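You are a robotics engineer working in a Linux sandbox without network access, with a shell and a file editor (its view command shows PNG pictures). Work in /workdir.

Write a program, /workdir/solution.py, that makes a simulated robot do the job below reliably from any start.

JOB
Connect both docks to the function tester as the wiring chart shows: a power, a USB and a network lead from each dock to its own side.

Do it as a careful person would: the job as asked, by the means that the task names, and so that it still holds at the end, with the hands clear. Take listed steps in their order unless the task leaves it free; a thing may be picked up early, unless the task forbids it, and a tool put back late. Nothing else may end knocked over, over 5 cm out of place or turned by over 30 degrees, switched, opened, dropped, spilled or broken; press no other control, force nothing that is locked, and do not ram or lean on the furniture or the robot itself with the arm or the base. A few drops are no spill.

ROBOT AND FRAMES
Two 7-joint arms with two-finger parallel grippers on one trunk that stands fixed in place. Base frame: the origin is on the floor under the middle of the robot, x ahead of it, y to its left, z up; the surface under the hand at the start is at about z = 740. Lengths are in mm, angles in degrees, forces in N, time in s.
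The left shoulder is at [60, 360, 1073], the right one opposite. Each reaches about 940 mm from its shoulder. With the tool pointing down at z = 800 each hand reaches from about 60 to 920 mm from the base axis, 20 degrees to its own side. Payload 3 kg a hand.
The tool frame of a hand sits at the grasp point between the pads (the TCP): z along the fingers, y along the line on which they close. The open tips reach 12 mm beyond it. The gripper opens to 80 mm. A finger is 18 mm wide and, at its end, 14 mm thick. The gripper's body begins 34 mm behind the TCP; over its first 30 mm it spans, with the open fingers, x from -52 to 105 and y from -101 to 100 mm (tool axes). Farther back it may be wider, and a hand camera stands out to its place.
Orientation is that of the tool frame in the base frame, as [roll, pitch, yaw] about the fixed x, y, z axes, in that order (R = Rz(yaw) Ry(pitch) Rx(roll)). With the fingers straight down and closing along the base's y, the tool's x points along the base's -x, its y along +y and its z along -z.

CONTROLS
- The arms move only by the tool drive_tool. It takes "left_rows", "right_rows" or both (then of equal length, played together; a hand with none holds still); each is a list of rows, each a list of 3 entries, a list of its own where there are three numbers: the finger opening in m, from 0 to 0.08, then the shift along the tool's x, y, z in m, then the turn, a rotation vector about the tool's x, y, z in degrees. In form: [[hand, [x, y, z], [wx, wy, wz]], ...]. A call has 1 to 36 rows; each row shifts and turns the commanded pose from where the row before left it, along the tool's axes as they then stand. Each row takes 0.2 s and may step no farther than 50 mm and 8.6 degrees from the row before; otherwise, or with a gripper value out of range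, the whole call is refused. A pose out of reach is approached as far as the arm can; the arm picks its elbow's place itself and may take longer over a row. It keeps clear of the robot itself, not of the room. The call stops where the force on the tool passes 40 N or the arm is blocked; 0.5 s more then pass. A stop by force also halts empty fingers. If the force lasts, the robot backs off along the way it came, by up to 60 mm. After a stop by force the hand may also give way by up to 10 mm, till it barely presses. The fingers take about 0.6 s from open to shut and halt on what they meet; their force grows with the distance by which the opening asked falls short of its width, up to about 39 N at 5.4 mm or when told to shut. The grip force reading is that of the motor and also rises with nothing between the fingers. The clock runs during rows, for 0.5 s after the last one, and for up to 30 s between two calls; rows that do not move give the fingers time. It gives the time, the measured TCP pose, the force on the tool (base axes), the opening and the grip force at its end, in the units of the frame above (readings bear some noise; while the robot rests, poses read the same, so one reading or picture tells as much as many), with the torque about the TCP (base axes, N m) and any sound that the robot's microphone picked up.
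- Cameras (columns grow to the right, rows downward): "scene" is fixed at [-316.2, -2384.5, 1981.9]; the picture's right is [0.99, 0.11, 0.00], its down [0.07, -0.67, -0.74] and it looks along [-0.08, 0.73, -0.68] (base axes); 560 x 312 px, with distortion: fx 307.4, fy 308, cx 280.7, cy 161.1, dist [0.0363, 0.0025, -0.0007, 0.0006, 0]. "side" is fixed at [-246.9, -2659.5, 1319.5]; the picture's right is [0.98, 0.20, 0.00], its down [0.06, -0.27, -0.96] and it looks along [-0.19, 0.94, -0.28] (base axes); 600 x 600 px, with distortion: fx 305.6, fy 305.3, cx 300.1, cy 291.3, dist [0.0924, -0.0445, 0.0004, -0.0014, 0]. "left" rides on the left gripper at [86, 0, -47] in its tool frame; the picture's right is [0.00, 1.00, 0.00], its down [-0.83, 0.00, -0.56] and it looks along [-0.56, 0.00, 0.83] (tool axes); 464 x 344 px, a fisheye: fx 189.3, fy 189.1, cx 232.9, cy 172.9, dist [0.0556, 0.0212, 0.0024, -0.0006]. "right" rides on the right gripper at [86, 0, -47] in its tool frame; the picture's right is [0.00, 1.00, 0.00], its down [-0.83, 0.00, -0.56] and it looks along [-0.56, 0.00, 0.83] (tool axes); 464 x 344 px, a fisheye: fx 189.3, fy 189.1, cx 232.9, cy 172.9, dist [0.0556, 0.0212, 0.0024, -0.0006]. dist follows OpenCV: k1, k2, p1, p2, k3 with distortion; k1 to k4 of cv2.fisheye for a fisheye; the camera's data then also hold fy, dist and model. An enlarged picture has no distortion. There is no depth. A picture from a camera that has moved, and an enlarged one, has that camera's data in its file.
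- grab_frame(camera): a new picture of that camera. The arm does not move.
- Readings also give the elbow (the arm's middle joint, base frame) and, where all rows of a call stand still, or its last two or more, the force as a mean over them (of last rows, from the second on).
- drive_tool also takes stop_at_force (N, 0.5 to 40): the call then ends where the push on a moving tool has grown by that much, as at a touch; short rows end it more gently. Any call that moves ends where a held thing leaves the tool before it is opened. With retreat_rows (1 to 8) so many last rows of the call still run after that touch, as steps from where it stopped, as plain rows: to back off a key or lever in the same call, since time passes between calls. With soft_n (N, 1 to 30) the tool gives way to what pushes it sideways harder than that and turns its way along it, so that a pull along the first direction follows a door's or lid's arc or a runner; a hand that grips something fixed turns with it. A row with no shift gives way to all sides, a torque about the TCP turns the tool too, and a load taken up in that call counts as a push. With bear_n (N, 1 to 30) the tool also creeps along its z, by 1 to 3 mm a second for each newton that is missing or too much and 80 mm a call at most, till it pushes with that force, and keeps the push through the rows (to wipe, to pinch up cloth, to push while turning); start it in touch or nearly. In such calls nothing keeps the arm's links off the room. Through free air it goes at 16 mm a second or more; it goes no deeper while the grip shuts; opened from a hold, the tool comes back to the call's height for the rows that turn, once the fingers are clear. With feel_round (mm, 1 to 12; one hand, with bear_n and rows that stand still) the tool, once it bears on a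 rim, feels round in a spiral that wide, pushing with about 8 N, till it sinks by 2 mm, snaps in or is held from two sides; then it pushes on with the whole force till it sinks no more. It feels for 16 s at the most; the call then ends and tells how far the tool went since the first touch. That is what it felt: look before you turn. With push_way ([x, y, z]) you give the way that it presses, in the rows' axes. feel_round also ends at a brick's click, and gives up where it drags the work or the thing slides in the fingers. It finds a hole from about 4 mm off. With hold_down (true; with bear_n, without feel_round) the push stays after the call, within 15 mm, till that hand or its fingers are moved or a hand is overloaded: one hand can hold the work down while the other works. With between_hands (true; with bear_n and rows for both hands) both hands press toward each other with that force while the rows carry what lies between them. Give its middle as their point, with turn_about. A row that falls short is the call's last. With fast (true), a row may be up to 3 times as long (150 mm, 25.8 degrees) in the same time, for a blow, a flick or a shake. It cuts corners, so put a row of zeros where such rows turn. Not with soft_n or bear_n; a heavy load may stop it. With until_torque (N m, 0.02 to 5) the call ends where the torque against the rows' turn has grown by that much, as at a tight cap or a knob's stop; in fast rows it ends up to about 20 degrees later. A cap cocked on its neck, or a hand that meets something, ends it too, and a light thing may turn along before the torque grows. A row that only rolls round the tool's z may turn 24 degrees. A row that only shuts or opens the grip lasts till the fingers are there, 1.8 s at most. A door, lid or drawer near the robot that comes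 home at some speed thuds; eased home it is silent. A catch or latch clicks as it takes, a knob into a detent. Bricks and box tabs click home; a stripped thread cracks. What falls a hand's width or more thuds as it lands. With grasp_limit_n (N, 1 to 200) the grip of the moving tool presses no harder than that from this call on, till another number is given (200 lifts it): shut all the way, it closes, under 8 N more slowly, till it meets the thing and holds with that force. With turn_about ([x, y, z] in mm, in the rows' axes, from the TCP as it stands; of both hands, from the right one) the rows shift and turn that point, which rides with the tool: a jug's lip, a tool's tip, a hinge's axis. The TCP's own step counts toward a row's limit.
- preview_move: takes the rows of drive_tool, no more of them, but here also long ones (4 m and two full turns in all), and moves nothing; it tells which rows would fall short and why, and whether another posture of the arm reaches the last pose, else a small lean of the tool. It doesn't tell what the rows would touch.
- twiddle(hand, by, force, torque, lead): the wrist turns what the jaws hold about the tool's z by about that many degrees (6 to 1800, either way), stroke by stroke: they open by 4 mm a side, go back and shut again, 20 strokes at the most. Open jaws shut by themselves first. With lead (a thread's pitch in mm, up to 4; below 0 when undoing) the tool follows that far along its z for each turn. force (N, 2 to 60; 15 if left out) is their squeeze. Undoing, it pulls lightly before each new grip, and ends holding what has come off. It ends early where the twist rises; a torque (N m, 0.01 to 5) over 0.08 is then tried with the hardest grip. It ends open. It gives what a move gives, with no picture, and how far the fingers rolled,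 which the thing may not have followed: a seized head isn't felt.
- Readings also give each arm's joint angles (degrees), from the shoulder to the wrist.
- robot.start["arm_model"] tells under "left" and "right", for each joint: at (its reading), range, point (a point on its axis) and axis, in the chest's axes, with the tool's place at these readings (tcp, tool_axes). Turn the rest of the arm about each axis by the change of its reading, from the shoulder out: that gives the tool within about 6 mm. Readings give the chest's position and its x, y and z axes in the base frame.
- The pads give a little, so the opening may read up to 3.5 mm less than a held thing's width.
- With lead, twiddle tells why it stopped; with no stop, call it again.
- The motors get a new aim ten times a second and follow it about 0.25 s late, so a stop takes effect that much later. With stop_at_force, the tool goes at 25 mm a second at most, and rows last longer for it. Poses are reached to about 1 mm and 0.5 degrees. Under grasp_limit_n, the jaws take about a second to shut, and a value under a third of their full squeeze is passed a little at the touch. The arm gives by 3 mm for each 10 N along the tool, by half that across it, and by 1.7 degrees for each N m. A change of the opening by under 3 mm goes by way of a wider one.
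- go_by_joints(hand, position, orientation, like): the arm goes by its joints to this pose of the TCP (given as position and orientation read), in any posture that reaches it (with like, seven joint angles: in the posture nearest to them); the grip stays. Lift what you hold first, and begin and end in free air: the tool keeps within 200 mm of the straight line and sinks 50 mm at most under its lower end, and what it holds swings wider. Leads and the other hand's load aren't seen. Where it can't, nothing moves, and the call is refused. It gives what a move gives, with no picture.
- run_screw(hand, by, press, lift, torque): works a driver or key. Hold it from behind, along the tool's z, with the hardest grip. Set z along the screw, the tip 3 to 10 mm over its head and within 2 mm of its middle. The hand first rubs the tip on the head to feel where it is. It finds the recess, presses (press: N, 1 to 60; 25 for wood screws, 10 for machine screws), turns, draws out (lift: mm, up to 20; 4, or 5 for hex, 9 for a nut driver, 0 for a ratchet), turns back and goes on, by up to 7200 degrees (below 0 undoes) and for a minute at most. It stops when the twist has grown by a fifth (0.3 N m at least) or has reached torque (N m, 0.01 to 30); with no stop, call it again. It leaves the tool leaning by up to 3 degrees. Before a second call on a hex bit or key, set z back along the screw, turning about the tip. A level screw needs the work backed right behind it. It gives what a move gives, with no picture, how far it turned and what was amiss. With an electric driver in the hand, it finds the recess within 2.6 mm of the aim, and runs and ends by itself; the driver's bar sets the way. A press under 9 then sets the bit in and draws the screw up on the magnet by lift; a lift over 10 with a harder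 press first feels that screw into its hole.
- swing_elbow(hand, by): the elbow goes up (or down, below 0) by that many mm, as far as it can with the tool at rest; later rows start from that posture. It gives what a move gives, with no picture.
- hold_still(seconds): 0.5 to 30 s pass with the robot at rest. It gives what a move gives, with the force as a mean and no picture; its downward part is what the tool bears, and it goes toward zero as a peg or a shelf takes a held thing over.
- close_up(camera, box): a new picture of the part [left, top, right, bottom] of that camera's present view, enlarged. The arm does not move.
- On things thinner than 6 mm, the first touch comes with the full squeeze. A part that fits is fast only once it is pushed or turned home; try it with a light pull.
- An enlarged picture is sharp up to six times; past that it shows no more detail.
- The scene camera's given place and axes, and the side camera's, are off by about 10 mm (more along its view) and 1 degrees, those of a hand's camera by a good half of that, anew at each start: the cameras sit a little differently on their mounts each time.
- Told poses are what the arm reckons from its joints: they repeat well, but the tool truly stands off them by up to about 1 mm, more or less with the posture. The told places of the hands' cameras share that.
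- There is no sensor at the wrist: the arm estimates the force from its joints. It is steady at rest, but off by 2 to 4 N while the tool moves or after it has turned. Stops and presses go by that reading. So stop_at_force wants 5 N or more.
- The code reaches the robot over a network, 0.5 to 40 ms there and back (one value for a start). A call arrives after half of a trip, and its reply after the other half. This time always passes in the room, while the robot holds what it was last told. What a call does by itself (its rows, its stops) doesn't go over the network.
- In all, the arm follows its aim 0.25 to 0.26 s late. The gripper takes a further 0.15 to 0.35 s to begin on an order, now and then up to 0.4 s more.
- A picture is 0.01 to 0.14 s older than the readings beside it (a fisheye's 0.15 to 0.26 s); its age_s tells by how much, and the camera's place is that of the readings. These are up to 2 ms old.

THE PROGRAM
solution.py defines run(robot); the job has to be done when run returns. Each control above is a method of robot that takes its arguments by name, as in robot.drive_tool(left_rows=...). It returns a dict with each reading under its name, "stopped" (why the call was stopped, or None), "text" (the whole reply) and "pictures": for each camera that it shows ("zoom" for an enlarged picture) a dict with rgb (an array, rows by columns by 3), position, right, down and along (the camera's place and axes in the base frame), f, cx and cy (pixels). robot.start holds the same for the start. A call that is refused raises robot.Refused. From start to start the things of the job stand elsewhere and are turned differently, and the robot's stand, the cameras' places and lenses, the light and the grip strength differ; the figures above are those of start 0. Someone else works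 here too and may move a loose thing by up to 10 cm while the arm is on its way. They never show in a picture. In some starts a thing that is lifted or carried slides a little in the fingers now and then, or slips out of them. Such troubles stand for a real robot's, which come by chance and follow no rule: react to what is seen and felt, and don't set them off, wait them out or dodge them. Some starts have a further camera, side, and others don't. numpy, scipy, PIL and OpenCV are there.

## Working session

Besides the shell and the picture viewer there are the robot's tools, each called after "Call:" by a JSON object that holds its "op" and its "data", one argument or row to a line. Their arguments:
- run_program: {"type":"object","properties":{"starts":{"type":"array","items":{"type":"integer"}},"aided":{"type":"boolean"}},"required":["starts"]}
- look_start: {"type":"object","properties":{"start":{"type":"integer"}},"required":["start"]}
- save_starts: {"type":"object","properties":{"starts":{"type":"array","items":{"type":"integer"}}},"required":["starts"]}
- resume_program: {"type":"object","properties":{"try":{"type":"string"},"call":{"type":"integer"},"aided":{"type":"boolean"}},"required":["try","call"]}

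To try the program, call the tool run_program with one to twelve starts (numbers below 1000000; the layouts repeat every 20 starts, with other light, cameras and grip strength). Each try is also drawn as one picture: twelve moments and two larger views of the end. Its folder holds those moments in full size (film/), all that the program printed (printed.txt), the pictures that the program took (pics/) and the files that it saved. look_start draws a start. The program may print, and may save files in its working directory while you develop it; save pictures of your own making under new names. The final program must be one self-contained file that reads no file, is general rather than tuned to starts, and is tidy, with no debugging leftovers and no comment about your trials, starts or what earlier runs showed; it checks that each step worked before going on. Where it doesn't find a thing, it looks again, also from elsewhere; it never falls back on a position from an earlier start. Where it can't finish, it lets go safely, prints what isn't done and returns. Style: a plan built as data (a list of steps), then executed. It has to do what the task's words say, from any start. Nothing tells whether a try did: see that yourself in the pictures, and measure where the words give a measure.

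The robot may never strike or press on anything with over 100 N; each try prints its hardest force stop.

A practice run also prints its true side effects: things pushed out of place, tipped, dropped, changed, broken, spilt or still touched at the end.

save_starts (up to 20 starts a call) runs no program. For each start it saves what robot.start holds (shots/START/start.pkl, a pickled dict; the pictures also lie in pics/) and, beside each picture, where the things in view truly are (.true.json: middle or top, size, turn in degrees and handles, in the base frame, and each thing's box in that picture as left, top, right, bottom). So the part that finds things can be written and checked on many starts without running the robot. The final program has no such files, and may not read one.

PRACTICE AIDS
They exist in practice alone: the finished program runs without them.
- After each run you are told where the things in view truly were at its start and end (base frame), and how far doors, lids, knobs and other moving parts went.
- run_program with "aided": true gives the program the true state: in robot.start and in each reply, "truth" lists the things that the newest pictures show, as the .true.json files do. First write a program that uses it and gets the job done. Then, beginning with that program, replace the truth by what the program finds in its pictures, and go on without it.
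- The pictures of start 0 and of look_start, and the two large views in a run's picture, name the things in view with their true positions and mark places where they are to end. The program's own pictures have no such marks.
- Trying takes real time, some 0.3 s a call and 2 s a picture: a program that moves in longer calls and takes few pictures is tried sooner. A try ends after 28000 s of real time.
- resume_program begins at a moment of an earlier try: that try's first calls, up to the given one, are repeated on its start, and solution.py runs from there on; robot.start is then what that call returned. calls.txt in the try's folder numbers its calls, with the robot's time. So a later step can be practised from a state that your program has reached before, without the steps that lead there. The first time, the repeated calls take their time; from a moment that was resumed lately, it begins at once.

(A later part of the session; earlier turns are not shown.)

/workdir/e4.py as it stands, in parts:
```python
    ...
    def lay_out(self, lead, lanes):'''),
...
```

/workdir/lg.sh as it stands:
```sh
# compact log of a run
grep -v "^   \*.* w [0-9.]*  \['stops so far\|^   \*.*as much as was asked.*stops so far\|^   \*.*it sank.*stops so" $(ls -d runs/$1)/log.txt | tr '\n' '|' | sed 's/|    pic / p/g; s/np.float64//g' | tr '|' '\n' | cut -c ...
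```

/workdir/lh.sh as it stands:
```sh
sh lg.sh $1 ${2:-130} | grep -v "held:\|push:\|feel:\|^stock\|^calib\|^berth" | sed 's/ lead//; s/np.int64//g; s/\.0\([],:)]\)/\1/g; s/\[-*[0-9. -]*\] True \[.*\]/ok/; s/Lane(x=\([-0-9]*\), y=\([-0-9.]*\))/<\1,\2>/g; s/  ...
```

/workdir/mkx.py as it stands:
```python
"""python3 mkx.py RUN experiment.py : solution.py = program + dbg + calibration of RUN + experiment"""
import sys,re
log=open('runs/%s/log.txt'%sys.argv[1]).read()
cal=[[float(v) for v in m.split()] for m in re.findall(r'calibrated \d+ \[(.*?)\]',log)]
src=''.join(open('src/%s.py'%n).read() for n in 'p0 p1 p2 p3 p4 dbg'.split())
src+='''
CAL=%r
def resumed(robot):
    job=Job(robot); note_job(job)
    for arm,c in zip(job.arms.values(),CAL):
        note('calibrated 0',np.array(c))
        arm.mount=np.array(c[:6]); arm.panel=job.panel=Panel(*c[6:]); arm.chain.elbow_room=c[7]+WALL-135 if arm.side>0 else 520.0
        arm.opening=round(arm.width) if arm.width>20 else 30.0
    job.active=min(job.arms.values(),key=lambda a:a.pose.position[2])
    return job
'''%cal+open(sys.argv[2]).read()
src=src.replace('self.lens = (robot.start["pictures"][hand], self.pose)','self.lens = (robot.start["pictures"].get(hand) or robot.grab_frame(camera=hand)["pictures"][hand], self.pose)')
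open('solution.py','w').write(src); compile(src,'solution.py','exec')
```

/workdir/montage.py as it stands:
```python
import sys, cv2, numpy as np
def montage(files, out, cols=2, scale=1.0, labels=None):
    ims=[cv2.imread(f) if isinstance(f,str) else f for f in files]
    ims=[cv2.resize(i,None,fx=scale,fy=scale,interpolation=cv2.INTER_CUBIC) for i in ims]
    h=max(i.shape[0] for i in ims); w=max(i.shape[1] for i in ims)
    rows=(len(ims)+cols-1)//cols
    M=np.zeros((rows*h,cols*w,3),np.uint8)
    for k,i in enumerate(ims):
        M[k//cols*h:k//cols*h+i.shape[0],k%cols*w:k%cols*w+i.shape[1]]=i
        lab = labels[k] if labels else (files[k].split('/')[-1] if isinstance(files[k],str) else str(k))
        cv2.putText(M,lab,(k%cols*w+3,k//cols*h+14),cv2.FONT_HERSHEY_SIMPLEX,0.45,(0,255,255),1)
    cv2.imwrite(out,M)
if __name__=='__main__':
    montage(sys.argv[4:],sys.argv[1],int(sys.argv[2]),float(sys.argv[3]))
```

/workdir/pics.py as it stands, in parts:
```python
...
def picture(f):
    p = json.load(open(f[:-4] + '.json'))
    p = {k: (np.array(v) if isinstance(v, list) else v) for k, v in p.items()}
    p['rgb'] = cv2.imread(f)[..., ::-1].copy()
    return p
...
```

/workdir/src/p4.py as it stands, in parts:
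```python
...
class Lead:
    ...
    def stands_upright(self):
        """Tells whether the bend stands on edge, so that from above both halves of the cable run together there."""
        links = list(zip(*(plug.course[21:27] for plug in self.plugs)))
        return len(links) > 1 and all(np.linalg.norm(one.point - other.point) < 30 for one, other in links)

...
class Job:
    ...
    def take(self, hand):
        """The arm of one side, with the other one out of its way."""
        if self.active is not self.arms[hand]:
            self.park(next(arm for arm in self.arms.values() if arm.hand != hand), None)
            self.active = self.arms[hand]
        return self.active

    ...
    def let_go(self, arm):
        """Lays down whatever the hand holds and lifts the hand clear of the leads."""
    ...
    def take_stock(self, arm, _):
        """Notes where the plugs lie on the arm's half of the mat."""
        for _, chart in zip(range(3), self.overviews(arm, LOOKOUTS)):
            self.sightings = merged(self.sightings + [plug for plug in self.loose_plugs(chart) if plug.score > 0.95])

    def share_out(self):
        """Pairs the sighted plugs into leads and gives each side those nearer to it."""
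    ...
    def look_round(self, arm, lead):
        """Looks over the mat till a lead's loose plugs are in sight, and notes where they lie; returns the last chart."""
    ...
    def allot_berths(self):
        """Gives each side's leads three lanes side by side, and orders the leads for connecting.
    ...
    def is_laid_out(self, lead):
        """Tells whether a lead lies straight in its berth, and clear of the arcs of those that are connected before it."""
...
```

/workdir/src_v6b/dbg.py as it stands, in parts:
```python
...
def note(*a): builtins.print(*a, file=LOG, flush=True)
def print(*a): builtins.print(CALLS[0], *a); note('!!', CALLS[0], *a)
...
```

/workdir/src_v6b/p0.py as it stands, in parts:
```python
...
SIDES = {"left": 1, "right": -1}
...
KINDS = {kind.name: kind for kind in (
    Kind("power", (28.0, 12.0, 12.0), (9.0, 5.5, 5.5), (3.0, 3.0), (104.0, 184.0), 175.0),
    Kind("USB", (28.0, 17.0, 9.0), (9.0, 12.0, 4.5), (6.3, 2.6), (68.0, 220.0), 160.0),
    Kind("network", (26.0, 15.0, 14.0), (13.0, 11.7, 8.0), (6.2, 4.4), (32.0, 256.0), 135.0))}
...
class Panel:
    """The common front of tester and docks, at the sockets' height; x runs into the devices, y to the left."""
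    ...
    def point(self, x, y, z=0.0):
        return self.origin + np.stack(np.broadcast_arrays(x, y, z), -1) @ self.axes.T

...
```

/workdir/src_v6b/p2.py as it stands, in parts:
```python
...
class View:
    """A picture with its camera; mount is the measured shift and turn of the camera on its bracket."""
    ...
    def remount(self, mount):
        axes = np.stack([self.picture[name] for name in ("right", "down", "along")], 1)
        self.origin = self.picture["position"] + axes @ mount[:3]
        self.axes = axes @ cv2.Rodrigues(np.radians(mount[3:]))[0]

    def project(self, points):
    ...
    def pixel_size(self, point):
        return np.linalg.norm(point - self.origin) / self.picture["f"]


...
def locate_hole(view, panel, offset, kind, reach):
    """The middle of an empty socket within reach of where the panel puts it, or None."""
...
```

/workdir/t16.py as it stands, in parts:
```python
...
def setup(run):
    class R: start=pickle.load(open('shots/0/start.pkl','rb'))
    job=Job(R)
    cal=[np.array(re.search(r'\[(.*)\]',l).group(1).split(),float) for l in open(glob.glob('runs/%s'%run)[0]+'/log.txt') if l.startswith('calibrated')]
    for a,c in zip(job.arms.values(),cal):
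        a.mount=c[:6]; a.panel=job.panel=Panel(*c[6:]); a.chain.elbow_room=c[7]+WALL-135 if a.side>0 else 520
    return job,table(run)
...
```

View /workdir/v/a.png

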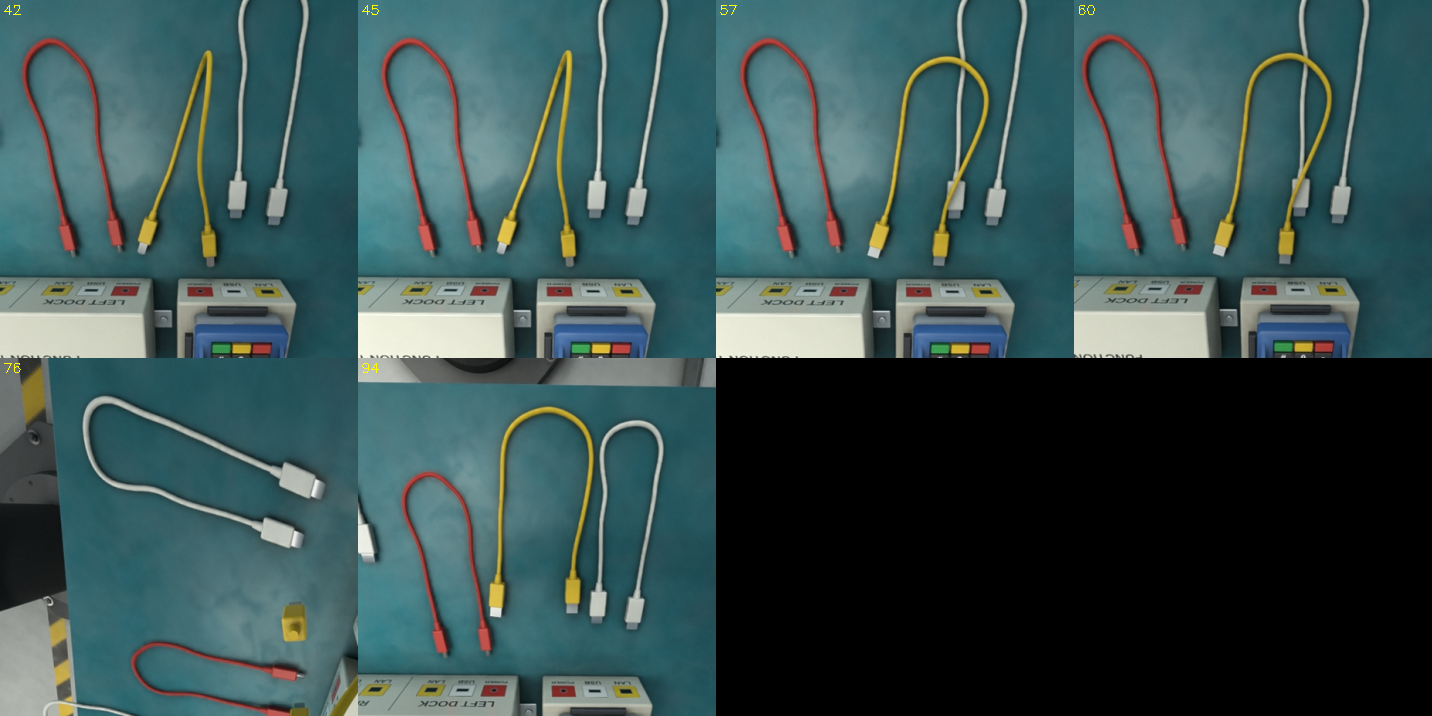

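```bash
cd /workdir && sh lh.sh 027_start32 400 | grep -v " plug .* ok" | cut -c1-200 | sed -n 1,200p | grep -n "" | sed -n 20,75p; sh lh.sh 027_start34 400 | cut -c1-200 | sed -n 15,90p
```

```text
20:== r.pow (-47,-388 0°) (-53,-328 -6°) p414 p418 p422 p435 p439 p443
21:lay out r.net [<-100,-254>, <-100,-255>]  p455
22:== r.net (-76,-256 -30°) (-71,-217 -6°) p458 move r.net (-78,-256 -31°) by 15.0 at 4.0 G cost 2.5 open 23 yaw -31 z 0.3 width 13.4
23:!! 465 sort_out right: the fingers shut to 13.4 mm instead of 15 mm p472 p476 p480 p493 p497 p501
24:lay out r.net [<-100,-254>, <-100,-255>]  p513
25:== r.net (-76,-256 -30°) (-71,-217 -6°) p516 move r.net (-77,-255 -31°) by 4.0 at 32.0 G cost 3.1 open 12 yaw -28 z -0.4 width 2.8 L (-50,-283 0°) p532
26:== r.net (-48,-284 0°) (-70,-217 24°) p535 move r.net (-70,-217 23°) by 15.0 at 4.0 G cost 0.0 open 27 yaw 23 z -0.3 width 13.4
27:!! 541 sort_out right: the fingers shut to 13.4 mm instead of 15 mm p548 p552 p556 p569 p573 p577
28:lay out r.pow [<-100,-154>, <-50,-355>]  p589
29:== r.pow (-47,-388 0°) (-53,-328 -6°) lift r.at [-213. -355.] to <-100,-154> G cost 0.0 open 18 yaw -86 z -0.4 width 2.8 p606 p623
30:== r.pow (-94,-183 0°) (-106,-115 0°)
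31:lay out r.net [<-100,-254>, <-50,-335>]  p626
32:== r.net (-48,-284 0°) (-71,-216 24°) p629 move r.net (-71,-217 23°) by 4.0 at 32.0 G cost 2.8 open 16 yaw 26 z -0.3 width 2.6 L (-50,-225 0°) p646
33:== r.net (-50,-297 -6°) (-51,-225 0°) p649
34:inspect {-104: (-1), -32: (-0.75), -68: (-0.75), -184: (-0.5), -256: (-0.5), -220: (-0.5)} p851
35:inspect {32: (-0.5), 68: (-0.75), 104: (-0.75), 256: (-0.75), 220: (-0.75), 184: (-0.75)} p1056 p1060
36:inspect {-104: (-0.75), -32: (-0.5), -68: (-0.75), -184: (-0.5), -256: (-0.25), -220: (-0.5)}
37:!! 1065 All sixs are plugged in.
== r.USB (-101,192 0°) (-100,254 0° 0.00) p332 p336 p340 p350 p354 p359
lay out l.pow [<-155,54>, <-100,45>]  p365
== l.pow (-57,15 54°) (-65,38 60°) p368 move l.pow (-64,38 59°) by 4.0 at 73.0 G cost 4.0 open 16 yaw 57 z 4.2 width 2.7 L (-50,75 0°) p389
== l.pow (-61,23 -18°) (-47,76 0°)
lay out r.pow [<-100,-154>, <-50,-355>]  p400
== r.pow (-56,-183 0°) (-57,-131 0°) lift r.at [-222. -156.] to <-100,-154> G cost 0.3 open 18 yaw 92 z -0.3 width 2.4 p417 p435
== r.pow (-94,-175 0°) (-100,-124 0°)
lay out r.USB [<-155,-54>, <-100,-55>]  p439 p442 p446 p450 p454 p458 p464
== r.USB (-101,192 0°) (-102,256 0° 0.00) lift r.at [-263.  223.] to <-155,-54> G cost 0.0 open 18 yaw 92 z -0.2 width 1.9 p484 p502
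== r.USB (-157,-87 0°) (-156,-23 0°)
lay out l.pow [<-155,54>, <-100,45>]  p513
== l.pow (-61,22 -18°) (-47,76 0°)
lay out l.pow [<-155,54>, <-100,45>]  p516
== l.pow (-63,23 -18°) (-48,75 0°)
lay out l.pow [<-155,54>, <-100,45>]  p519
== l.pow (-61,22 -18°) (-47,75 0°)
lay out l.pow [<-155,54>, <-100,45>]  p522
== l.pow (-61,23 -18°) (-48,76 0°)
lay out l.pow [<-155,54>, <-100,45>]  p525
== l.pow (-62,23 -18°) (-47,75 0°) p536
== r.pow (-93,-174 0°) (-100,-124 0°) p539 plug (-101,-124 0°) -> -104.0 0.0 G cost 0.0 open 24 yaw 0 z 0.2 width 11.1 ok p566
== r.pow [-184] (-90,-176 -18°) p569 plug (-91,-176 -18°) -> -184.0 0.0 G cost 0.0 open 24 yaw -18 z -0.5 width 11.2 ok p597
== r.net (-84,-274 18°) (-71,-213 12°) p600 plug (-72,-214 10°) -> -32.0 0.3 G cost 0.3 open 23 yaw 10 z -0.2 width 14.3 ok p629
== r.net [-256] (-78,-262 -48°) p632 plug (-80,-261 -51°) -> -256.0 0.5 G cost 0.5 open 30 yaw -43 z -0.4 width 14.3 ok p664
== r.USB (-157,-89 0°) (-156,-22 0°) p667 plug (-158,-90 1°) -> -220.0 0.7 G cost 0.7 open 29 yaw 1 z 2.3 width 15.8 ok p697
== r.USB [-68] (-149,-25 72°) p700 plug (-149,-26 71° 0.89) -> -68.0 0.0 G cost 0.0 open 29 yaw 71 z -0.1 width 16.0 ok p733 p737
inspect {-104: (-1), -32: (-0.75), -68: (-0.75), -184: (-0.5), -256: (-0.5), -220: (-0.5)} p748
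== l.net (-142,114 0°) (-143,166 0°) p752
== l.pow (-62,23 -18°) (-47,76 0°) lift l.at [-205.   81.] to <-155,54> G cost 10.8 open 13 yaw 6 z 4.3 width 0.0
!! 762 connect l.net: the fingers shut to 0.0 mm instead of 4 mm p770
== l.net (-141,114 0°) (-143,166 0°) p773 p776 p780
== l.pow (-50,135 -180° 1.29) (-16,245 12° 1.22) p784
!! 784 connect l.net: the plug is no longer where it was p788
== l.net (-141,114 0°) (-143,166 0°) p792 plug (-142,166 1°) -> 256.0 0.5 G cost 0.5 open 30 yaw -7 z -0.1 width 14.3 ok p821
== l.net [32] (-132,117 -60°) p825 plug (-132,117 -60°) -> 32.0 0.0 G cost 0.0 open 27 yaw -60 z -0.1 width 14.3 ok p861
== l.USB (-83,285 0°) (-70,342 -6°) p865 plug (-86,285 -0°) -> 68.0 0.0 G cost 0.0 open 29 yaw -0 z 0.2 width 16.0 p878 p880 p882 [-1.7 -0.7  0.6] False [-17.    2.3   3.5] ok p908
== l.USB [220] (-71,325 66°) p912 plug (-72,324 66°) -> 220.0 3.0 G cost 3.0 open 39 yaw 42 z -0.1 width 16.0 ok p945
== l.pow (-14,91 -108° 1.24) (-7,119 84° 1.14) p948 plug (-5,117 101° 0.87) -> 184.0 None
!! 948 connect l.pow: the l.power lead cannot be gripped safely p951
== l.pow (-14,91 -108° 1.24) (-7,119 84° 1.13) p954 plug (-5,117 101° 0.87) -> 184.0 None
!! 954 connect l.pow: the l.power lead cannot be gripped safely p957
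== l.pow (-14,91 -108° 1.23) (-7,119 84° 1.15) p960 plug (-5,117 101° 0.86) -> 184.0 None
!! 960 connect l.pow: the l.power lead cannot be gripped safely p963
== l.pow (-14,91 -108° 1.24) (-7,119 84° 1.14) p966 plug (-4,114 117° 0.80) -> 184.0 None
!! 966 connect l.pow: the l.power lead cannot be gripped safely p969
== l.pow (-13,91 -102° 1.27) (-8,119 90° 1.11) p972 plug (-5,117 100° 0.88) -> 184.0 None
!! 972 connect l.pow: the l.power lead cannot be gripped safely p975
== l.pow (-14,90 -108° 1.25) (-7,118 84° 1.14) p978 plug (-5,117 101° 0.87) -> 184.0 None
!! 978 connect l.pow: the l.power lead cannot be gripped safely p981
== l.pow (-13,91 -102° 1.28) (-8,119 90° 1.11) p984 plug (-5,117 101° 0.87) -> 184.0 None
!! 984 connect l.pow: the l.power lead cannot be gripped safely p987
== l.pow (-14,91 -108° 1.29) (-8,119 90° 1.11) p990 plug (-5,117 101° 0.87) -> 184.0 None
!! 990 connect l.pow: the l.power lead cannot be gripped safely p993
== l.pow (-13,92 -102° 1.28) (-8,120 90° 1.11) p996 plug (-5,117 100° 0.88) -> 184.0 None
!! 996 connect l.pow: the l.power lead cannot be gripped safely p999
== l.pow (-14,90 -108° 1.23) (-7,118 84° 1.14) p1002 plug (-5,117 100° 0.87) -> 184.0 None
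!! 1002 connect l.pow: the l.power lead cannot be gripped safely p1005
== l.pow (-14,91 -108° 1.25) (-8,119 84° 1.12) p1008 plug (-5,117 101° 0.88) -> 184.0 None
!! 1008 connect l.pow: the l.power lead cannot be gripped safely p1011
== l.pow (-14,92 -108° 1.25) (-7,120 84° 1.12) p1014 plug (-5,117 100° 0.88) -> 184.0 None
!! 1014 connect l.pow: the l.power lead cannot be gripped safely p1017 p1021
inspect {32: (-0.5), 68: (-0.25), 256: (0), 220: (0)} p1025
== l.pow (-14,90 -108° 1.28) (-8,118 84° 1.10) p1028 plug (-5,117 101° 0.88) -> 184.0 None
!! 1028 inspect left: the l.pow cannot be gripped safely p1031 p1035
inspect {32: (-0.25), 68: (-0.25), 256: (0), 220: (0)} p1039
== l.pow (-13,92 -102° 1.28) (-7,120 84° 1.09) p1042 plug (-5,117 100° 0.87) -> 184.0 None
!! 1042 inspect left: the l.pow cannot be gripped safely p1045 p1049
inspect {32: (-0.5), 68: (-0.25), 256: (-0.25), 220: (-0.25)} p1053
== l.pow (-13,91 -102° 1.29) (-8,119 84° 1.10) p1056 plug (-5,117 100° 0.88) -> 184.0 None
!! 1056 inspect left: the l.pow cannot be gripped safely p1059 p1063
inspect {32: (-0.5), 68: (-0.25), 256: (-0.25), 220: (-0.25)} p1067
== l.pow (-13,91 -102° 1.29) (-8,119 90° 1.11) p1070 plug (-5,117 100° 0.87) -> 184.0 None
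!! 1070 inspect left: the l.pow cannot be gripped safely p1073 p1077
inspect {32: (-0.5), 68: (-0.25), 256: (0), 220: (0)} p1081
== l.pow (-14,91 -108° 1.27) (-8,119 90° 1.09) p1084 plug (-5,117 101° 0.87) -> 184.0 None
!! 1084 inspect left: the l.pow cannot be gripped safely p1097 p1101
```

```bash
cd /workdir && cat > src/x_top.py <<'E'
def run(robot):
    job = resumed(robot)
    job.let_go(job.active)
    for hand in SIDES: job.take_stock(job.take(hand), None)
    job.share_out(); job.allot_berths()
    for lead in job.leads:
        job.look_round(job.take(lead.hand), lead)
        note(lead, lead.stands_upright(), [len(p.course) for p in lead.plugs], [round(np.linalg.norm(x.point-y.point)) for x,y in zip(*(p.course for p in lead.plugs))][12:34])
        if lead.stands_upright():
            for k in range(4):
                if job.is_laid_out(lead): break
                try: job.lay_out(lead, [lead.berth])
                except Trouble as t: print(t); job.let_go(job.active)
E
python3 mkx.py 027_start32 src/x_top.py
```

```text
(no output)
```

Call:
{"op": "resume_program", "data": {
  "try": "027_start32",
  "call": 455
}}

```text
start 32: the program ran to its end; ended at 887 s after 134 calls; force stops 1, the hardest at 40 N; side effects: none; picture: runs/030_start32/film.png
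truly, at the start (base frame, mm): power lead middle [502.0, 99.0, 743.0]; power plug middle [608.0, 104.0, 746.0], turned -111.0 degrees; power plug middle [589.0, 55.0, 746.0], turned -111.0 degrees; usb lead middle [530.0, 325.0, 742.0]; usb plug middle [631.0, 304.0, 744.0], turned -117.0 degrees; usb plug middle [608.0, 257.0, 744.0], turned -117.0 degrees; network lead middle [431.0, 156.0, 743.0]; network plug middle [531.0, 189.0, 747.0], turned -86.0 degrees; network plug middle [534.0, 137.0, 747.0], turned -86.0 degrees; power lead middle [479.0, -172.0, 745.0]; power plug middle [573.0, -127.0, 746.0], turned -77.0 degrees; power plug middle [581.0, -178.0, 746.0], turned -78.0 degrees; usb lead middle [531.0, 0.0, 742.0]; usb plug middle [633.0, 7.0, 744.0], turned -101.0 degrees; usb plug middle [623.0, -44.0, 744.0], turned -101.0 degrees; network lead middle [513.0, -207.0, 759.0]
truly, at the end (base frame, mm): power lead middle [423.0, 67.0, 743.0]; power plug middle [531.0, 95.0, 746.0], turned -98.0 degrees; power plug middle [514.0, 33.0, 746.0], turned -96.0 degrees; usb lead middle [480.0, 310.0, 742.0]; usb plug middle [579.0, 331.0, 744.0], turned -95.0 degrees; usb plug middle [580.0, 274.0, 744.0], turned -94.0 degrees; network lead middle [431.0, 156.0, 743.0]; network plug middle [531.0, 189.0, 747.0], turned -86.0 degrees; network plug middle [534.0, 137.0, 747.0], turned -86.0 degrees; power lead middle [530.0, -346.0, 743.0]; power plug middle [626.0, -318.0, 746.0], turned -94.0 degrees; usb lead middle [422.0, -42.0, 742.0]; usb plug middle [518.0, -5.0, 744.0], turned -90.0 degrees; usb plug middle [525.0, -74.0, 744.0], turned -91.0 degrees; network lead middle [479.0, -143.0, 743.0]; network plug middle [579.0, -108.0, 747.0],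 turned -90.0 degrees
```

```bash
cd /workdir && python3 mkx.py 027_start34 src/x_top.py
```

```text
(no output)
```

Call:
{"op": "resume_program", "data": {
  "try": "027_start34",
  "call": 513
}}

```text
start 34: the program ran to its end; ended at 1121 s after 216 calls; force stops 0; side effects: none; picture: runs/031_start34/film.png
truly, at the start (base frame, mm): power lead middle [371.0, 56.0, 744.0]; power plug middle [469.0, 97.0, 746.0], turned -81.0 degrees; power plug middle [470.0, 46.0, 746.0], turned -79.0 degrees; usb lead middle [278.0, 232.0, 742.0]; usb plug middle [358.0, 297.0, 744.0], turned -66.0 degrees; usb plug middle [379.0, 250.0, 744.0], turned -66.0 degrees; network lead middle [288.0, 148.0, 743.0]; network plug middle [389.0, 176.0, 747.0], turned -89.0 degrees; network plug middle [390.0, 124.0, 747.0], turned -89.0 degrees; power lead middle [373.0, -149.0, 743.0]; power plug middle [472.0, -121.0, 746.0], turned -89.0 degrees; power plug middle [473.0, -173.0, 746.0], turned -89.0 degrees; usb lead middle [346.0, -7.0, 743.0]; usb plug middle [449.0, -10.0, 745.0], turned -105.0 degrees; usb plug middle [434.0, -60.0, 744.0], turned -106.0 degrees; network lead middle [482.0, -281.0, 743.0]
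truly, at the end (base frame, mm): power lead middle [270.0, 68.0, 743.0]; power plug middle [363.0, 109.0, 746.0], turned -101.0 degrees; power plug middle [373.0, 28.0, 746.0], turned -91.0 degrees; usb lead middle [352.0, 331.0, 742.0]; usb plug middle [459.0, 354.0, 744.0], turned -94.0 degrees; usb plug middle [443.0, 296.0, 744.0], turned -90.0 degrees; network lead middle [288.0, 150.0, 743.0]; network plug middle [389.0, 176.0, 747.0], turned -89.0 degrees; network plug middle [390.0, 122.0, 747.0], turned -94.0 degrees; power lead middle [332.0, -143.0, 743.0]; power plug middle [429.0, -114.0, 746.0], turned -90.0 degrees; power plug middle [435.0, -164.0, 746.0], turned -87.0 degrees; usb lead middle [272.0, -44.0, 742.0]; usb plug middle [372.0, -12.0, 744.0], turned -90.0 degrees; usb plug middle [370.0, -77.0, 744.0], turned -91.0 degrees; network lead middle [354.0, -250.0, 743.0]
```

```bash
cd /workdir; for r in 030_start32 031_start34; do echo $r; tail -n +18 runs/$r/log.txt | grep -v "^berth" | cut -c1-230; done; python3 pics.py 030_start32 6 0.55 33-134; cp v/a.png v/b.png; python3 pics.py 031_start34 6 0.55 33-216
```

```text
030_start32
    pic 45
== right network lead [-32.0, -256.0] (-76,-256 -30° 1.40) (-70,-218 -6° 1.40)
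right network lead True [31, 30] [11, 10, 9, 8, 7, 6, 6, 6, 6, 6, 6, 6, 6, 6, 6, 6, 6, 6]
    pic 48
== right network lead [-32.0, -256.0] (-76,-256 -30° 1.40) (-70,-218 -6° 1.40)
  topple right 0 0 [-0.31 -0.95 -0.  ] [np.float32(1.1504909), np.float32(1.2385702)]
    pic 60
== right network lead [-32.0, -256.0] (-84,-272 -12° 1.40) (-73,-233 -12° 1.40)
    pic 63
== right network lead [-32.0, -256.0] (-85,-272 -12° 1.40) (-73,-234 -12° 1.40)
  lift right network lead right at [-241. -218.] to Lane(x=-100, y=-154)
  grasp: cost 0.0 open 18 yaw -93 z -0.3 width 2.6
    pic 83
    pic 103
== right network lead [-32.0, -256.0] (-99,-188 0° 1.40) (-102,-118 0° 1.40)
    pic 107
== right power lead [-104.0, -184.0] (-47,-388 0° 1.40) (-53,-328 -6° 1.40)
right power lead False [50, 50] [67, 67, 66, 66, 65, 64, 64, 64, 64, 64, 63, 61, 59, 55, 49, 43, 35, 26, 17, 7, 3, 13]
    pic 112
== right USB lead [-68.0, -220.0] (-153,-85 0° 1.39) (-161,-17 0° 1.40)
right USB lead False [21, 19] [69, 69, 68, 67, 66, 65, 64]
    pic 124
== left network lead [32.0, 256.0] (-146,127 6° 1.40) (-150,179 6° 1.40)
left network lead False [23, 22] [51, 51, 51, 51, 52, 53, 55, 56, 58, 59]
    pic 128
== left USB lead [68.0, 220.0] (-98,263 -6° 1.37) (-99,320 -6° 1.36)
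left USB lead False [50, 50] [59, 59, 58, 58, 57, 57, 56, 56, 57, 57, 57, 57, 56, 54, 50, 44, 37, 28, 19, 9, 1, 11]
    pic 132
== left power lead [104.0, 184.0] (-166,23 -6° 1.40) (-148,85 -6° 1.40)
left power lead False [18, 22] [64, 64, 65, 65, 66, 67]
031_start34
    pic 35
== right power lead [-104.0, -184.0] (-93,-175 0° 1.40) (-100,-124 0° 1.40)
right power lead False [50, 50] [58, 58, 58, 58, 57, 57, 57, 58, 58, 58, 58, 57, 56, 52, 48, 42, 35, 26, 17, 7, 3, 12]
    pic 38
== right network lead [-32.0, -256.0] (-84,-274 18° 1.40) (-71,-214 12° 1.40)
right network lead False [50, 50] [69, 69, 68, 68, 67, 67, 66, 66, 66, 66, 66, 64, 62, 58, 53, 47, 39, 30, 21, 11, 1, 9]
    pic 42
== right USB lead [-68.0, -220.0] (-157,-88 0° 1.39) (-157,-23 0° 1.40)
right USB lead False [20, 20] [67, 67, 67, 66, 65, 64, 64, 63]
    pic 52
== left network lead [32.0, 256.0] (-142,114 0° 1.40) (-143,166 0° 1.40)
left network lead False [23, 23] [51, 51, 51, 52, 53, 54, 55, 57, 58, 59, 59]
    pic 56
== left USB lead [68.0, 220.0] (-84,285 0° 1.36) (-70,342 -6° 1.35)
left USB lead False [50, 50] [62, 61, 61, 59, 58, 58, 57, 57, 57, 57, 57, 57, 56, 54, 50, 45, 38, 29, 20, 11, 1, 9]
    pic 62
== left power lead [104.0, 184.0] (-61,23 -18° 1.40) (-47,76 0° 1.40)
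left power lead True [30, 31] [31, 29, 28, 27, 25, 24, 23, 22, 22, 21, 20, 19, 18, 16, 14, 12, 10, 7]
    pic 65
== left power lead [104.0, 184.0] (-62,23 -18° 1.40) (-48,75 0° 1.40)
  topple left 0 0 [0.11 0.99 0.  ] [np.float32(1.0578513), np.float32(1.0744834)]
    pic 79
== left power lead [104.0, 184.0] (-69,40 -18° 1.40) (-75,102 -24° 1.40)
    pic 82
== left power lead [104.0, 184.0] (-69,40 -18° 1.40) (-76,102 -24° 1.40)
  lift left power lead left at [-234.   90.] to Lane(x=-155, y=54)
  grasp: cost 0.0 open 18 yaw -80 z 1.0 width 2.6
    pic 101
    pic 123
== left power lead [104.0, 184.0] (-149,25 -6° 1.40) (-182,100 -18° 1.40)
    pic 126
== left power lead [104.0, 184.0] (-149,25 -6° 1.40) (-182,100 -18° 1.40)
    pic 130
  move left power lead (-182,100 -22° 0.98) by 12.0 at 4.0
  grasp: cost 0.8 open 24 yaw -22 z 4.8 width 11.1
  lay down at (-85,83 0° 0.98)
    pic 150
== left power lead [104.0, 184.0] (-148,25 -6° 1.40) (-85,82 -12° 1.40)
    pic 153
  move left power lead (-149,25 -4° 0.98) by 12.0 at 4.0
  grasp: cost 0.0 open 24 yaw -4 z 0.2 width 11.1
  lay down at (-85,25 0° 0.98)
    pic 170
== left power lead [104.0, 184.0] (-84,26 0° 1.40) (-86,83 -18° 1.39)
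    pic 173
== left power lead [104.0, 184.0] (-84,26 0° 1.40) (-86,84 -12° 1.40)
  lift left power lead left at [-244.   55.] to Lane(x=-155, y=54)
  grasp: cost 0.0 open 18 yaw -92 z 0.5 width 2.2
    pic 191
    pic 214
== left power lead [104.0, 184.0] (-157,19 0° 1.40) (-166,99 -12° 1.40)
```

View /workdir/v/b.png

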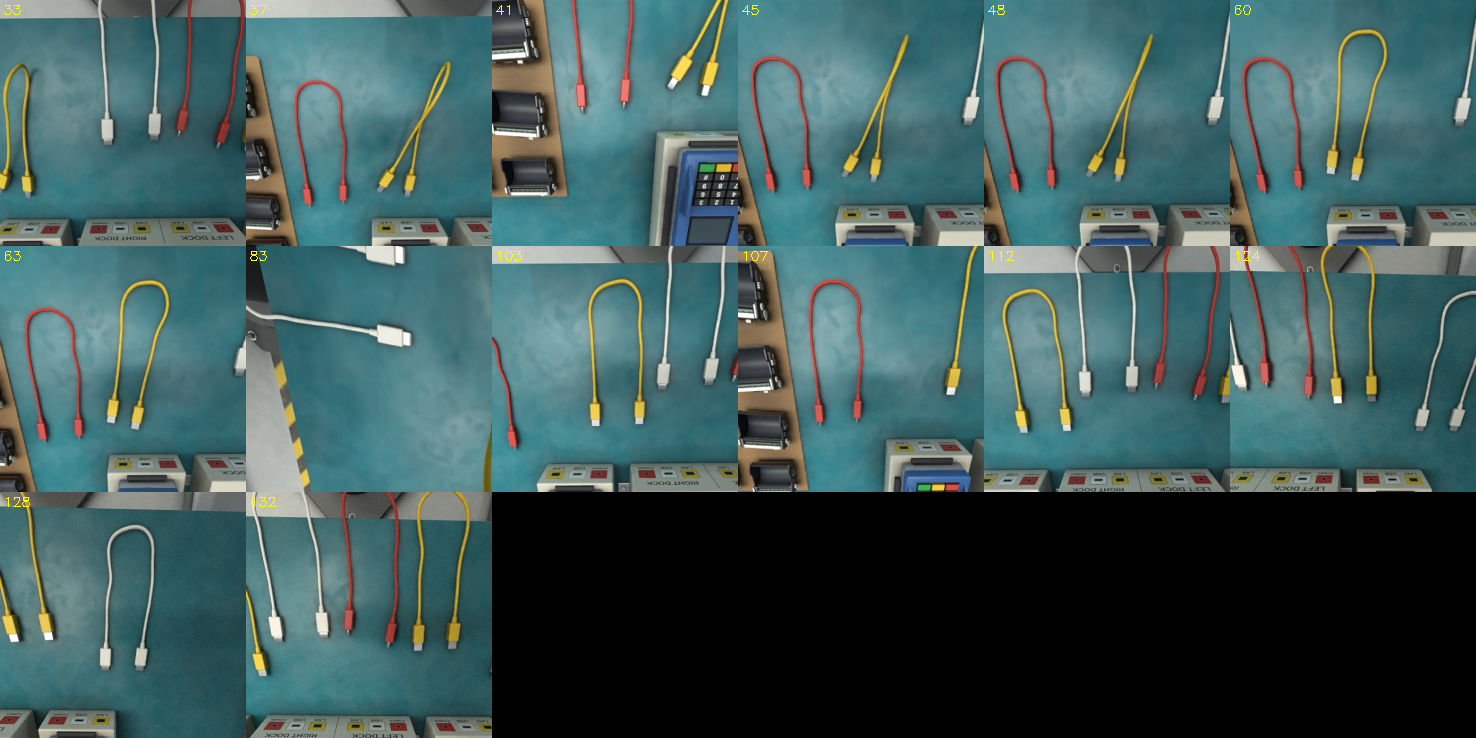

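View /workdir/v/a.png

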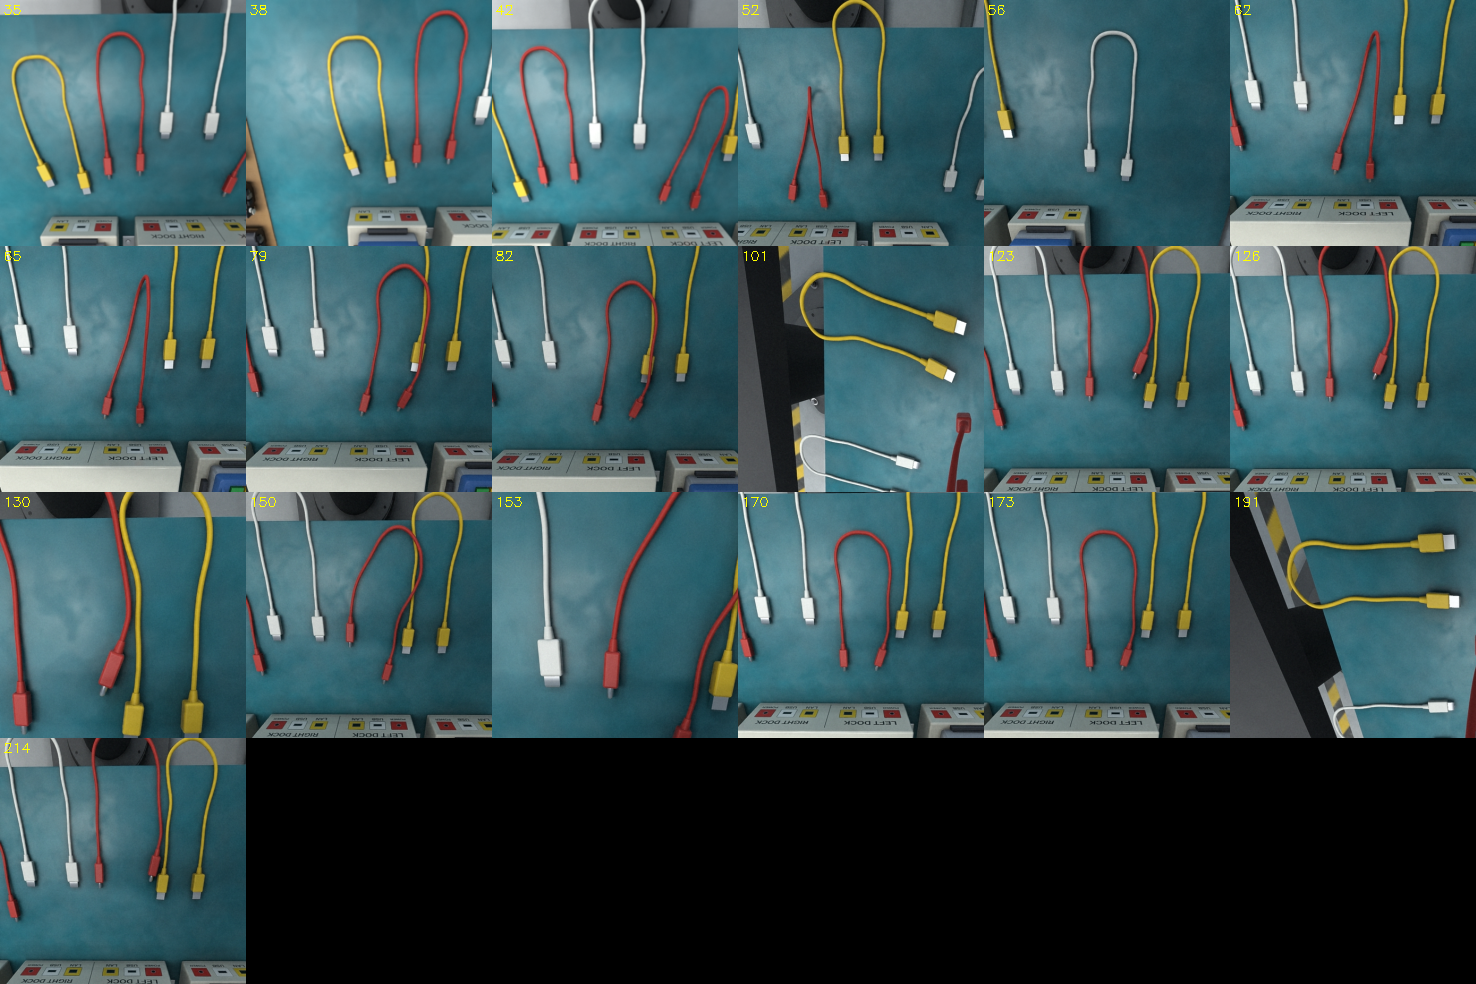

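```bash
cd /workdir && grep -n "calibrated\|!!" runs/027_start21/log.txt | head; python3 pics.py 027_start21 8 0.4 40-160; grep -h calibrated runs/027_start*/log.txt | cut -c1-120
```

```text
9:calibrated 42 [ -1.32   1.27 -11.01   0.11  -0.78  -0.41 529.14  10.68 775.18  -0.1 ] 0.14
21:!! 116 survey right: too few sockets were seen
30:!! 155 survey right: too few sockets were seen
39:calibrated 42 [ -0.39  -8.16  -6.21   0.08  -0.26   0.13 530.22  10.44 776.16  -0.01] 0.15
120:!! 489 sort_out right: the fingers shut to 13.4 mm instead of 15 mm
139:!! 545 sort_out right: the fingers shut to 13.4 mm instead of 15 mm
326:!! 1102 All six leads are plugged in.
calibrated 42 [ -1.14  -3.79  12.73   0.21   0.35  -0.16 579.39  10.9  774.83   0.03] 0.13
calibrated 42 [  0.89  -3.4  -17.26  -1.12  -0.17  -0.25 579.87  10.83 776.14  -0.01] 0.16
calibrated 42 [ -1.32   1.27 -11.01   0.11  -0.78  -0.41 529.14  10.68 775.18  -0.1 ] 0.14
calibrated 42 [ -0.39  -8.16  -6.21   0.08  -0.26   0.13 530.22  10.44 776.16  -0.01] 0.15
calibrated 42 [ -1.42   1.37  10.47  -0.03   0.54   0.11 680.43  10.21 775.23   0.04] 0.18
calibrated 42 [ -5.4   -0.52   0.71   0.13   0.37   0.1  678.9    9.8  776.56   0.09] 0.15
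calibrated 38 [  1.04   8.38 -14.62  -0.1   -0.38   0.4  678.91  10.87 775.27  -0.14] 0.11
calibrated 42 [ -7.24   1.89   4.22   0.17  -0.08  -0.2  679.04   9.98 776.76   0.04] 0.08
calibrated 42 [ -0.7   -1.05  -8.01   0.16  -0.28  -0.64 529.13  10.29 775.27   0.  ] 0.15
calibrated 42 [ -2.87   3.19  -7.39  -0.07   0.44  -0.41 527.99  10.3  776.8    0.2 ] 0.16
calibrated 42 [ -1.43  -0.27  -1.69   0.18   0.74  -0.47 679.42  10.03 775.14   0.07] 0.09
calibrated 42 [  1.14  -3.44  -4.05   0.19   0.21   0.33 679.14  11.03 776.44   0.04] 0.16
calibrated 42 [  6.77  -3.41 -15.94  -0.34   0.29  -0.24 630.19   9.89 775.34   0.27] 0.17
calibrated 42 [  2.1    0.37  -1.71  -0.06  -0.01  -0.35 628.45  10.42 776.24   0.24] 0.18
calibrated 42 [  7.03  -7.15  -0.7    0.01  -0.73  -0.2  528.9    9.64 774.91  -0.17] 0.26
calibrated 42 [  1.57  -6.2   -6.17   0.42  -0.23   0.07 528.9    9.87 776.56   0.08] 0.09
calibrated 42 [ -5.38  -3.31  13.55  -0.04   0.44  -0.59 680.02  10.48 775.74   0.09] 0.12
calibrated 42 [ -0.04  -0.33   7.3    0.54  -0.4    0.41 677.88  12.1  777.16   0.56] 0.38
calibrated 42 [ -6.3   -1.64  -1.94   0.31   0.26  -0.26 679.57  10.59 775.22   0.18] 0.18
calibrated 42 [  0.89  -1.75  -1.46   0.63   0.55   0.44 679.34  11.04 776.63  -0.03] 0.12
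calibrated 42 [  0.05  -1.37  -6.41  -0.31   0.18  -0.13 528.22   9.35 775.94  -0.21] 0.21
calibrated 42 [  1.54  -0.32 -15.43  -0.27   0.57   0.35 528.83  10.93 775.97   0.16] 0.19
calibrated 42 [  3.83  -0.     5.67   0.02  -0.41   0.18 629.5  110.05 775.18  -0.05] 0.09
calibrated 42 [ -0.51  -7.09 -11.13   0.07  -0.73   0.91 628.75 109.89 776.19  -0.09] 0.15
```

View /workdir/v/a.png

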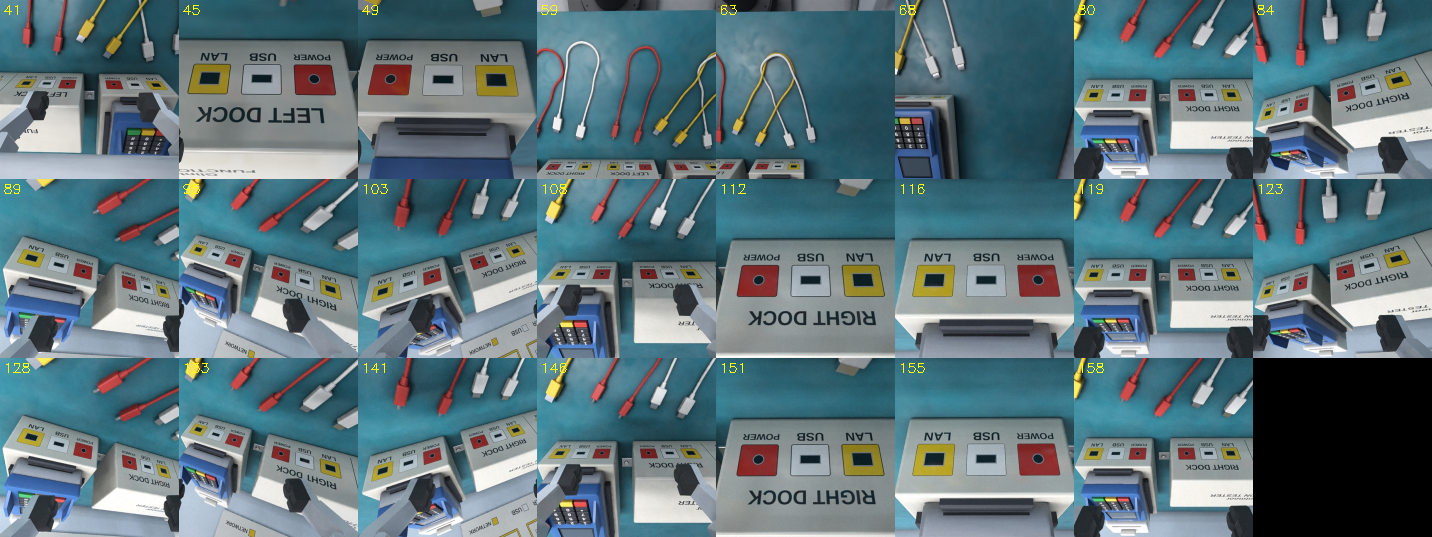

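```bash
cd /workdir && cat > t27.py <<'E'
from t16 import *
import t16
def cal(views, panel, side, reaches):
    sockets = [(side * offset, kind) for kind in KINDS.values() for offset in kind.sockets]
    fit = np.concatenate([np.zeros(6), panel.origin, [panel.yaw]]); out=[]
    def apply(values):
        for view in views: view.remount(values[:6])
        return Panel(*values[6:])
    for reach in reaches:
        panel = apply(fit)
        holes = [(view, offset, locate_hole(view, panel, offset, kind, reach)) for view in views for offset, kind in sockets]
        seen = [(view, offset, view.project(hole)) for view, offset, hole in holes if hole is not None]
        out.append(len(seen))
        if len(seen)<8: return out,None
        def misfit(values):
            trial = apply(values)
            errors = [(view.project(trial.point(0.0, offset)) - pixel) * view.pixel_size(trial.origin) for view, offset, pixel in seen]
            return np.concatenate(errors + [values[:3] / 50, values[3:6] / 5])
        result = least_squares(misfit, fit, loss="soft_l1", f_scale=0.3); fit = result.x
    return out,fit
job,T=setup('027_start21')
calls=[c for c in T if 80<=c<=116]
rng=np.random.default_rng(0)
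for k in range(8):
    pics=[picture(T[c]) for c in calls]
    extra=np.r_[rng.normal(0,5,3),rng.normal(0,.5,3)]*(k>0)
    for p in pics:
        v=View(p,extra); p['position']=v.origin; p['right'],p['down'],p['along']=v.axes.T
    views=[View(p,np.zeros(6)) for p in pics]
    print(extra)
    for reaches in ((11,4,2),(17,8,4,2),(22,8,4,2)):
        t0=time.time(); print('  ',reaches,*cal(views,job.arms['left'].panel,-1,reaches),round(time.time()-t0,1))
E
python3 t27.py
```

```text
[ 0. -0.  0.  0. -0.  0.]
   (11, 4, 2) [16, 42, 42] [ -0.58  -7.75  -6.71   0.2   -0.24   0.02 529.56  10.47 776.45   0.16] 0.7
   (17, 8, 4, 2) [42, 42, 42, 42] [ -0.58  -7.75  -6.71   0.2   -0.24   0.02 529.56  10.47 776.45   0.16] 1.1
   (22, 8, 4, 2) [42, 42, 42, 42] [ -0.58  -7.75  -6.71   0.2   -0.24   0.02 529.56  10.47 776.45   0.16] 1.5
[ 6.52  4.74 -3.52 -0.63 -0.31  0.02]
   (11, 4, 2) [0] None 0.2
   (17, 8, 4, 2) [3] None 0.2
   (22, 8, 4, 2) [30, 42, 42, 42] [ -7.11 -12.45  -3.29   0.83   0.07  -0.   529.57  10.47 776.45   0.16] 1.3
[-11.63  -1.09  -6.23  -0.37  -0.27  -0.16]
   (11, 4, 2) [5] None 0.2
   (17, 8, 4, 2) [37, 42, 42, 42] [ 11.05  -6.62  -0.57   0.57   0.04   0.17 529.56  10.47 776.45   0.17] 1.2
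   (22, 8, 4, 2) [41, 42, 42, 42] [ 11.05  -6.62  -0.57   0.57   0.04   0.17 529.56  10.47 776.45   0.17] 1.3
[ 2.06  5.21 -0.64  0.68 -0.33  0.18]
   (11, 4, 2) [0] None 0.2
   (17, 8, 4, 2) [42, 42, 42, 42] [ -2.7  -13.01  -5.9   -0.48   0.1   -0.16 529.57  10.47 776.46   0.16] 1.1
   (22, 8, 4, 2) [42, 42, 42, 42] [ -2.7  -13.01  -5.9   -0.48   0.1   -0.16 529.57  10.47 776.46   0.16] 1.1
[ 4.52  0.47 -3.72 -0.46 -0.23  0.11]
   (11, 4, 2) [0] None 0.1
   (17, 8, 4, 2) [42, 42, 42, 42] [ -5.12  -8.19  -3.04   0.66  -0.01  -0.09 529.57  10.47 776.45   0.16] 1.1
   (22, 8, 4, 2) [42, 42, 42, 42] [ -5.12  -8.19  -3.04   0.66  -0.01  -0.09 529.57  10.47 776.45   0.16] 1.3
[-5.05 -1.05 -0.8   0.27  0.11  0.18]
   (11, 4, 2) [42, 42, 42] [  4.46  -6.74  -5.87  -0.07  -0.34  -0.16 529.56  10.47 776.45   0.16] 0.8
   (17, 8, 4, 2) [42, 42, 42, 42] [  4.46  -6.74  -5.87  -0.07  -0.34  -0.16 529.56  10.47 776.45   0.16] 1.1
   (22, 8, 4, 2) [42, 42, 42, 42] [  4.46  -6.74  -5.87  -0.07  -0.34  -0.16 529.56  10.47 776.45   0.16] 1.2
[-3.27 -0.65  3.92  0.75 -0.63  0.76]
   (11, 4, 2) [36, 42, 42] [  2.49  -7.26 -10.57  -0.54   0.39  -0.74 529.57  10.47 776.46   0.16] 0.7
   (17, 8, 4, 2) [42, 42, 42, 42] [  2.49  -7.26 -10.57  -0.54   0.39  -0.74 529.57  10.47 776.45   0.16] 1.2
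   (22, 8, 4, 2) [42, 42, 42, 42] [  2.49  -7.26 -10.57  -0.54   0.39  -0.74 529.57  10.47 776.45   0.16] 1.3
[ 6.73  3.91  1.32 -0.16  0.73  0.98]
   (11, 4, 2) [0] None 0.1
   (17, 8, 4, 2) [16, 42, 42, 42] [ -7.39 -11.51  -8.16   0.36  -0.97  -0.96 529.57  10.48 776.45   0.16] 1.0
   (22, 8, 4, 2) [41, 42, 42, 42] [ -7.39 -11.51  -8.16   0.36  -0.97  -0.96 529.57  10.48 776.45   0.16] 1.2
```

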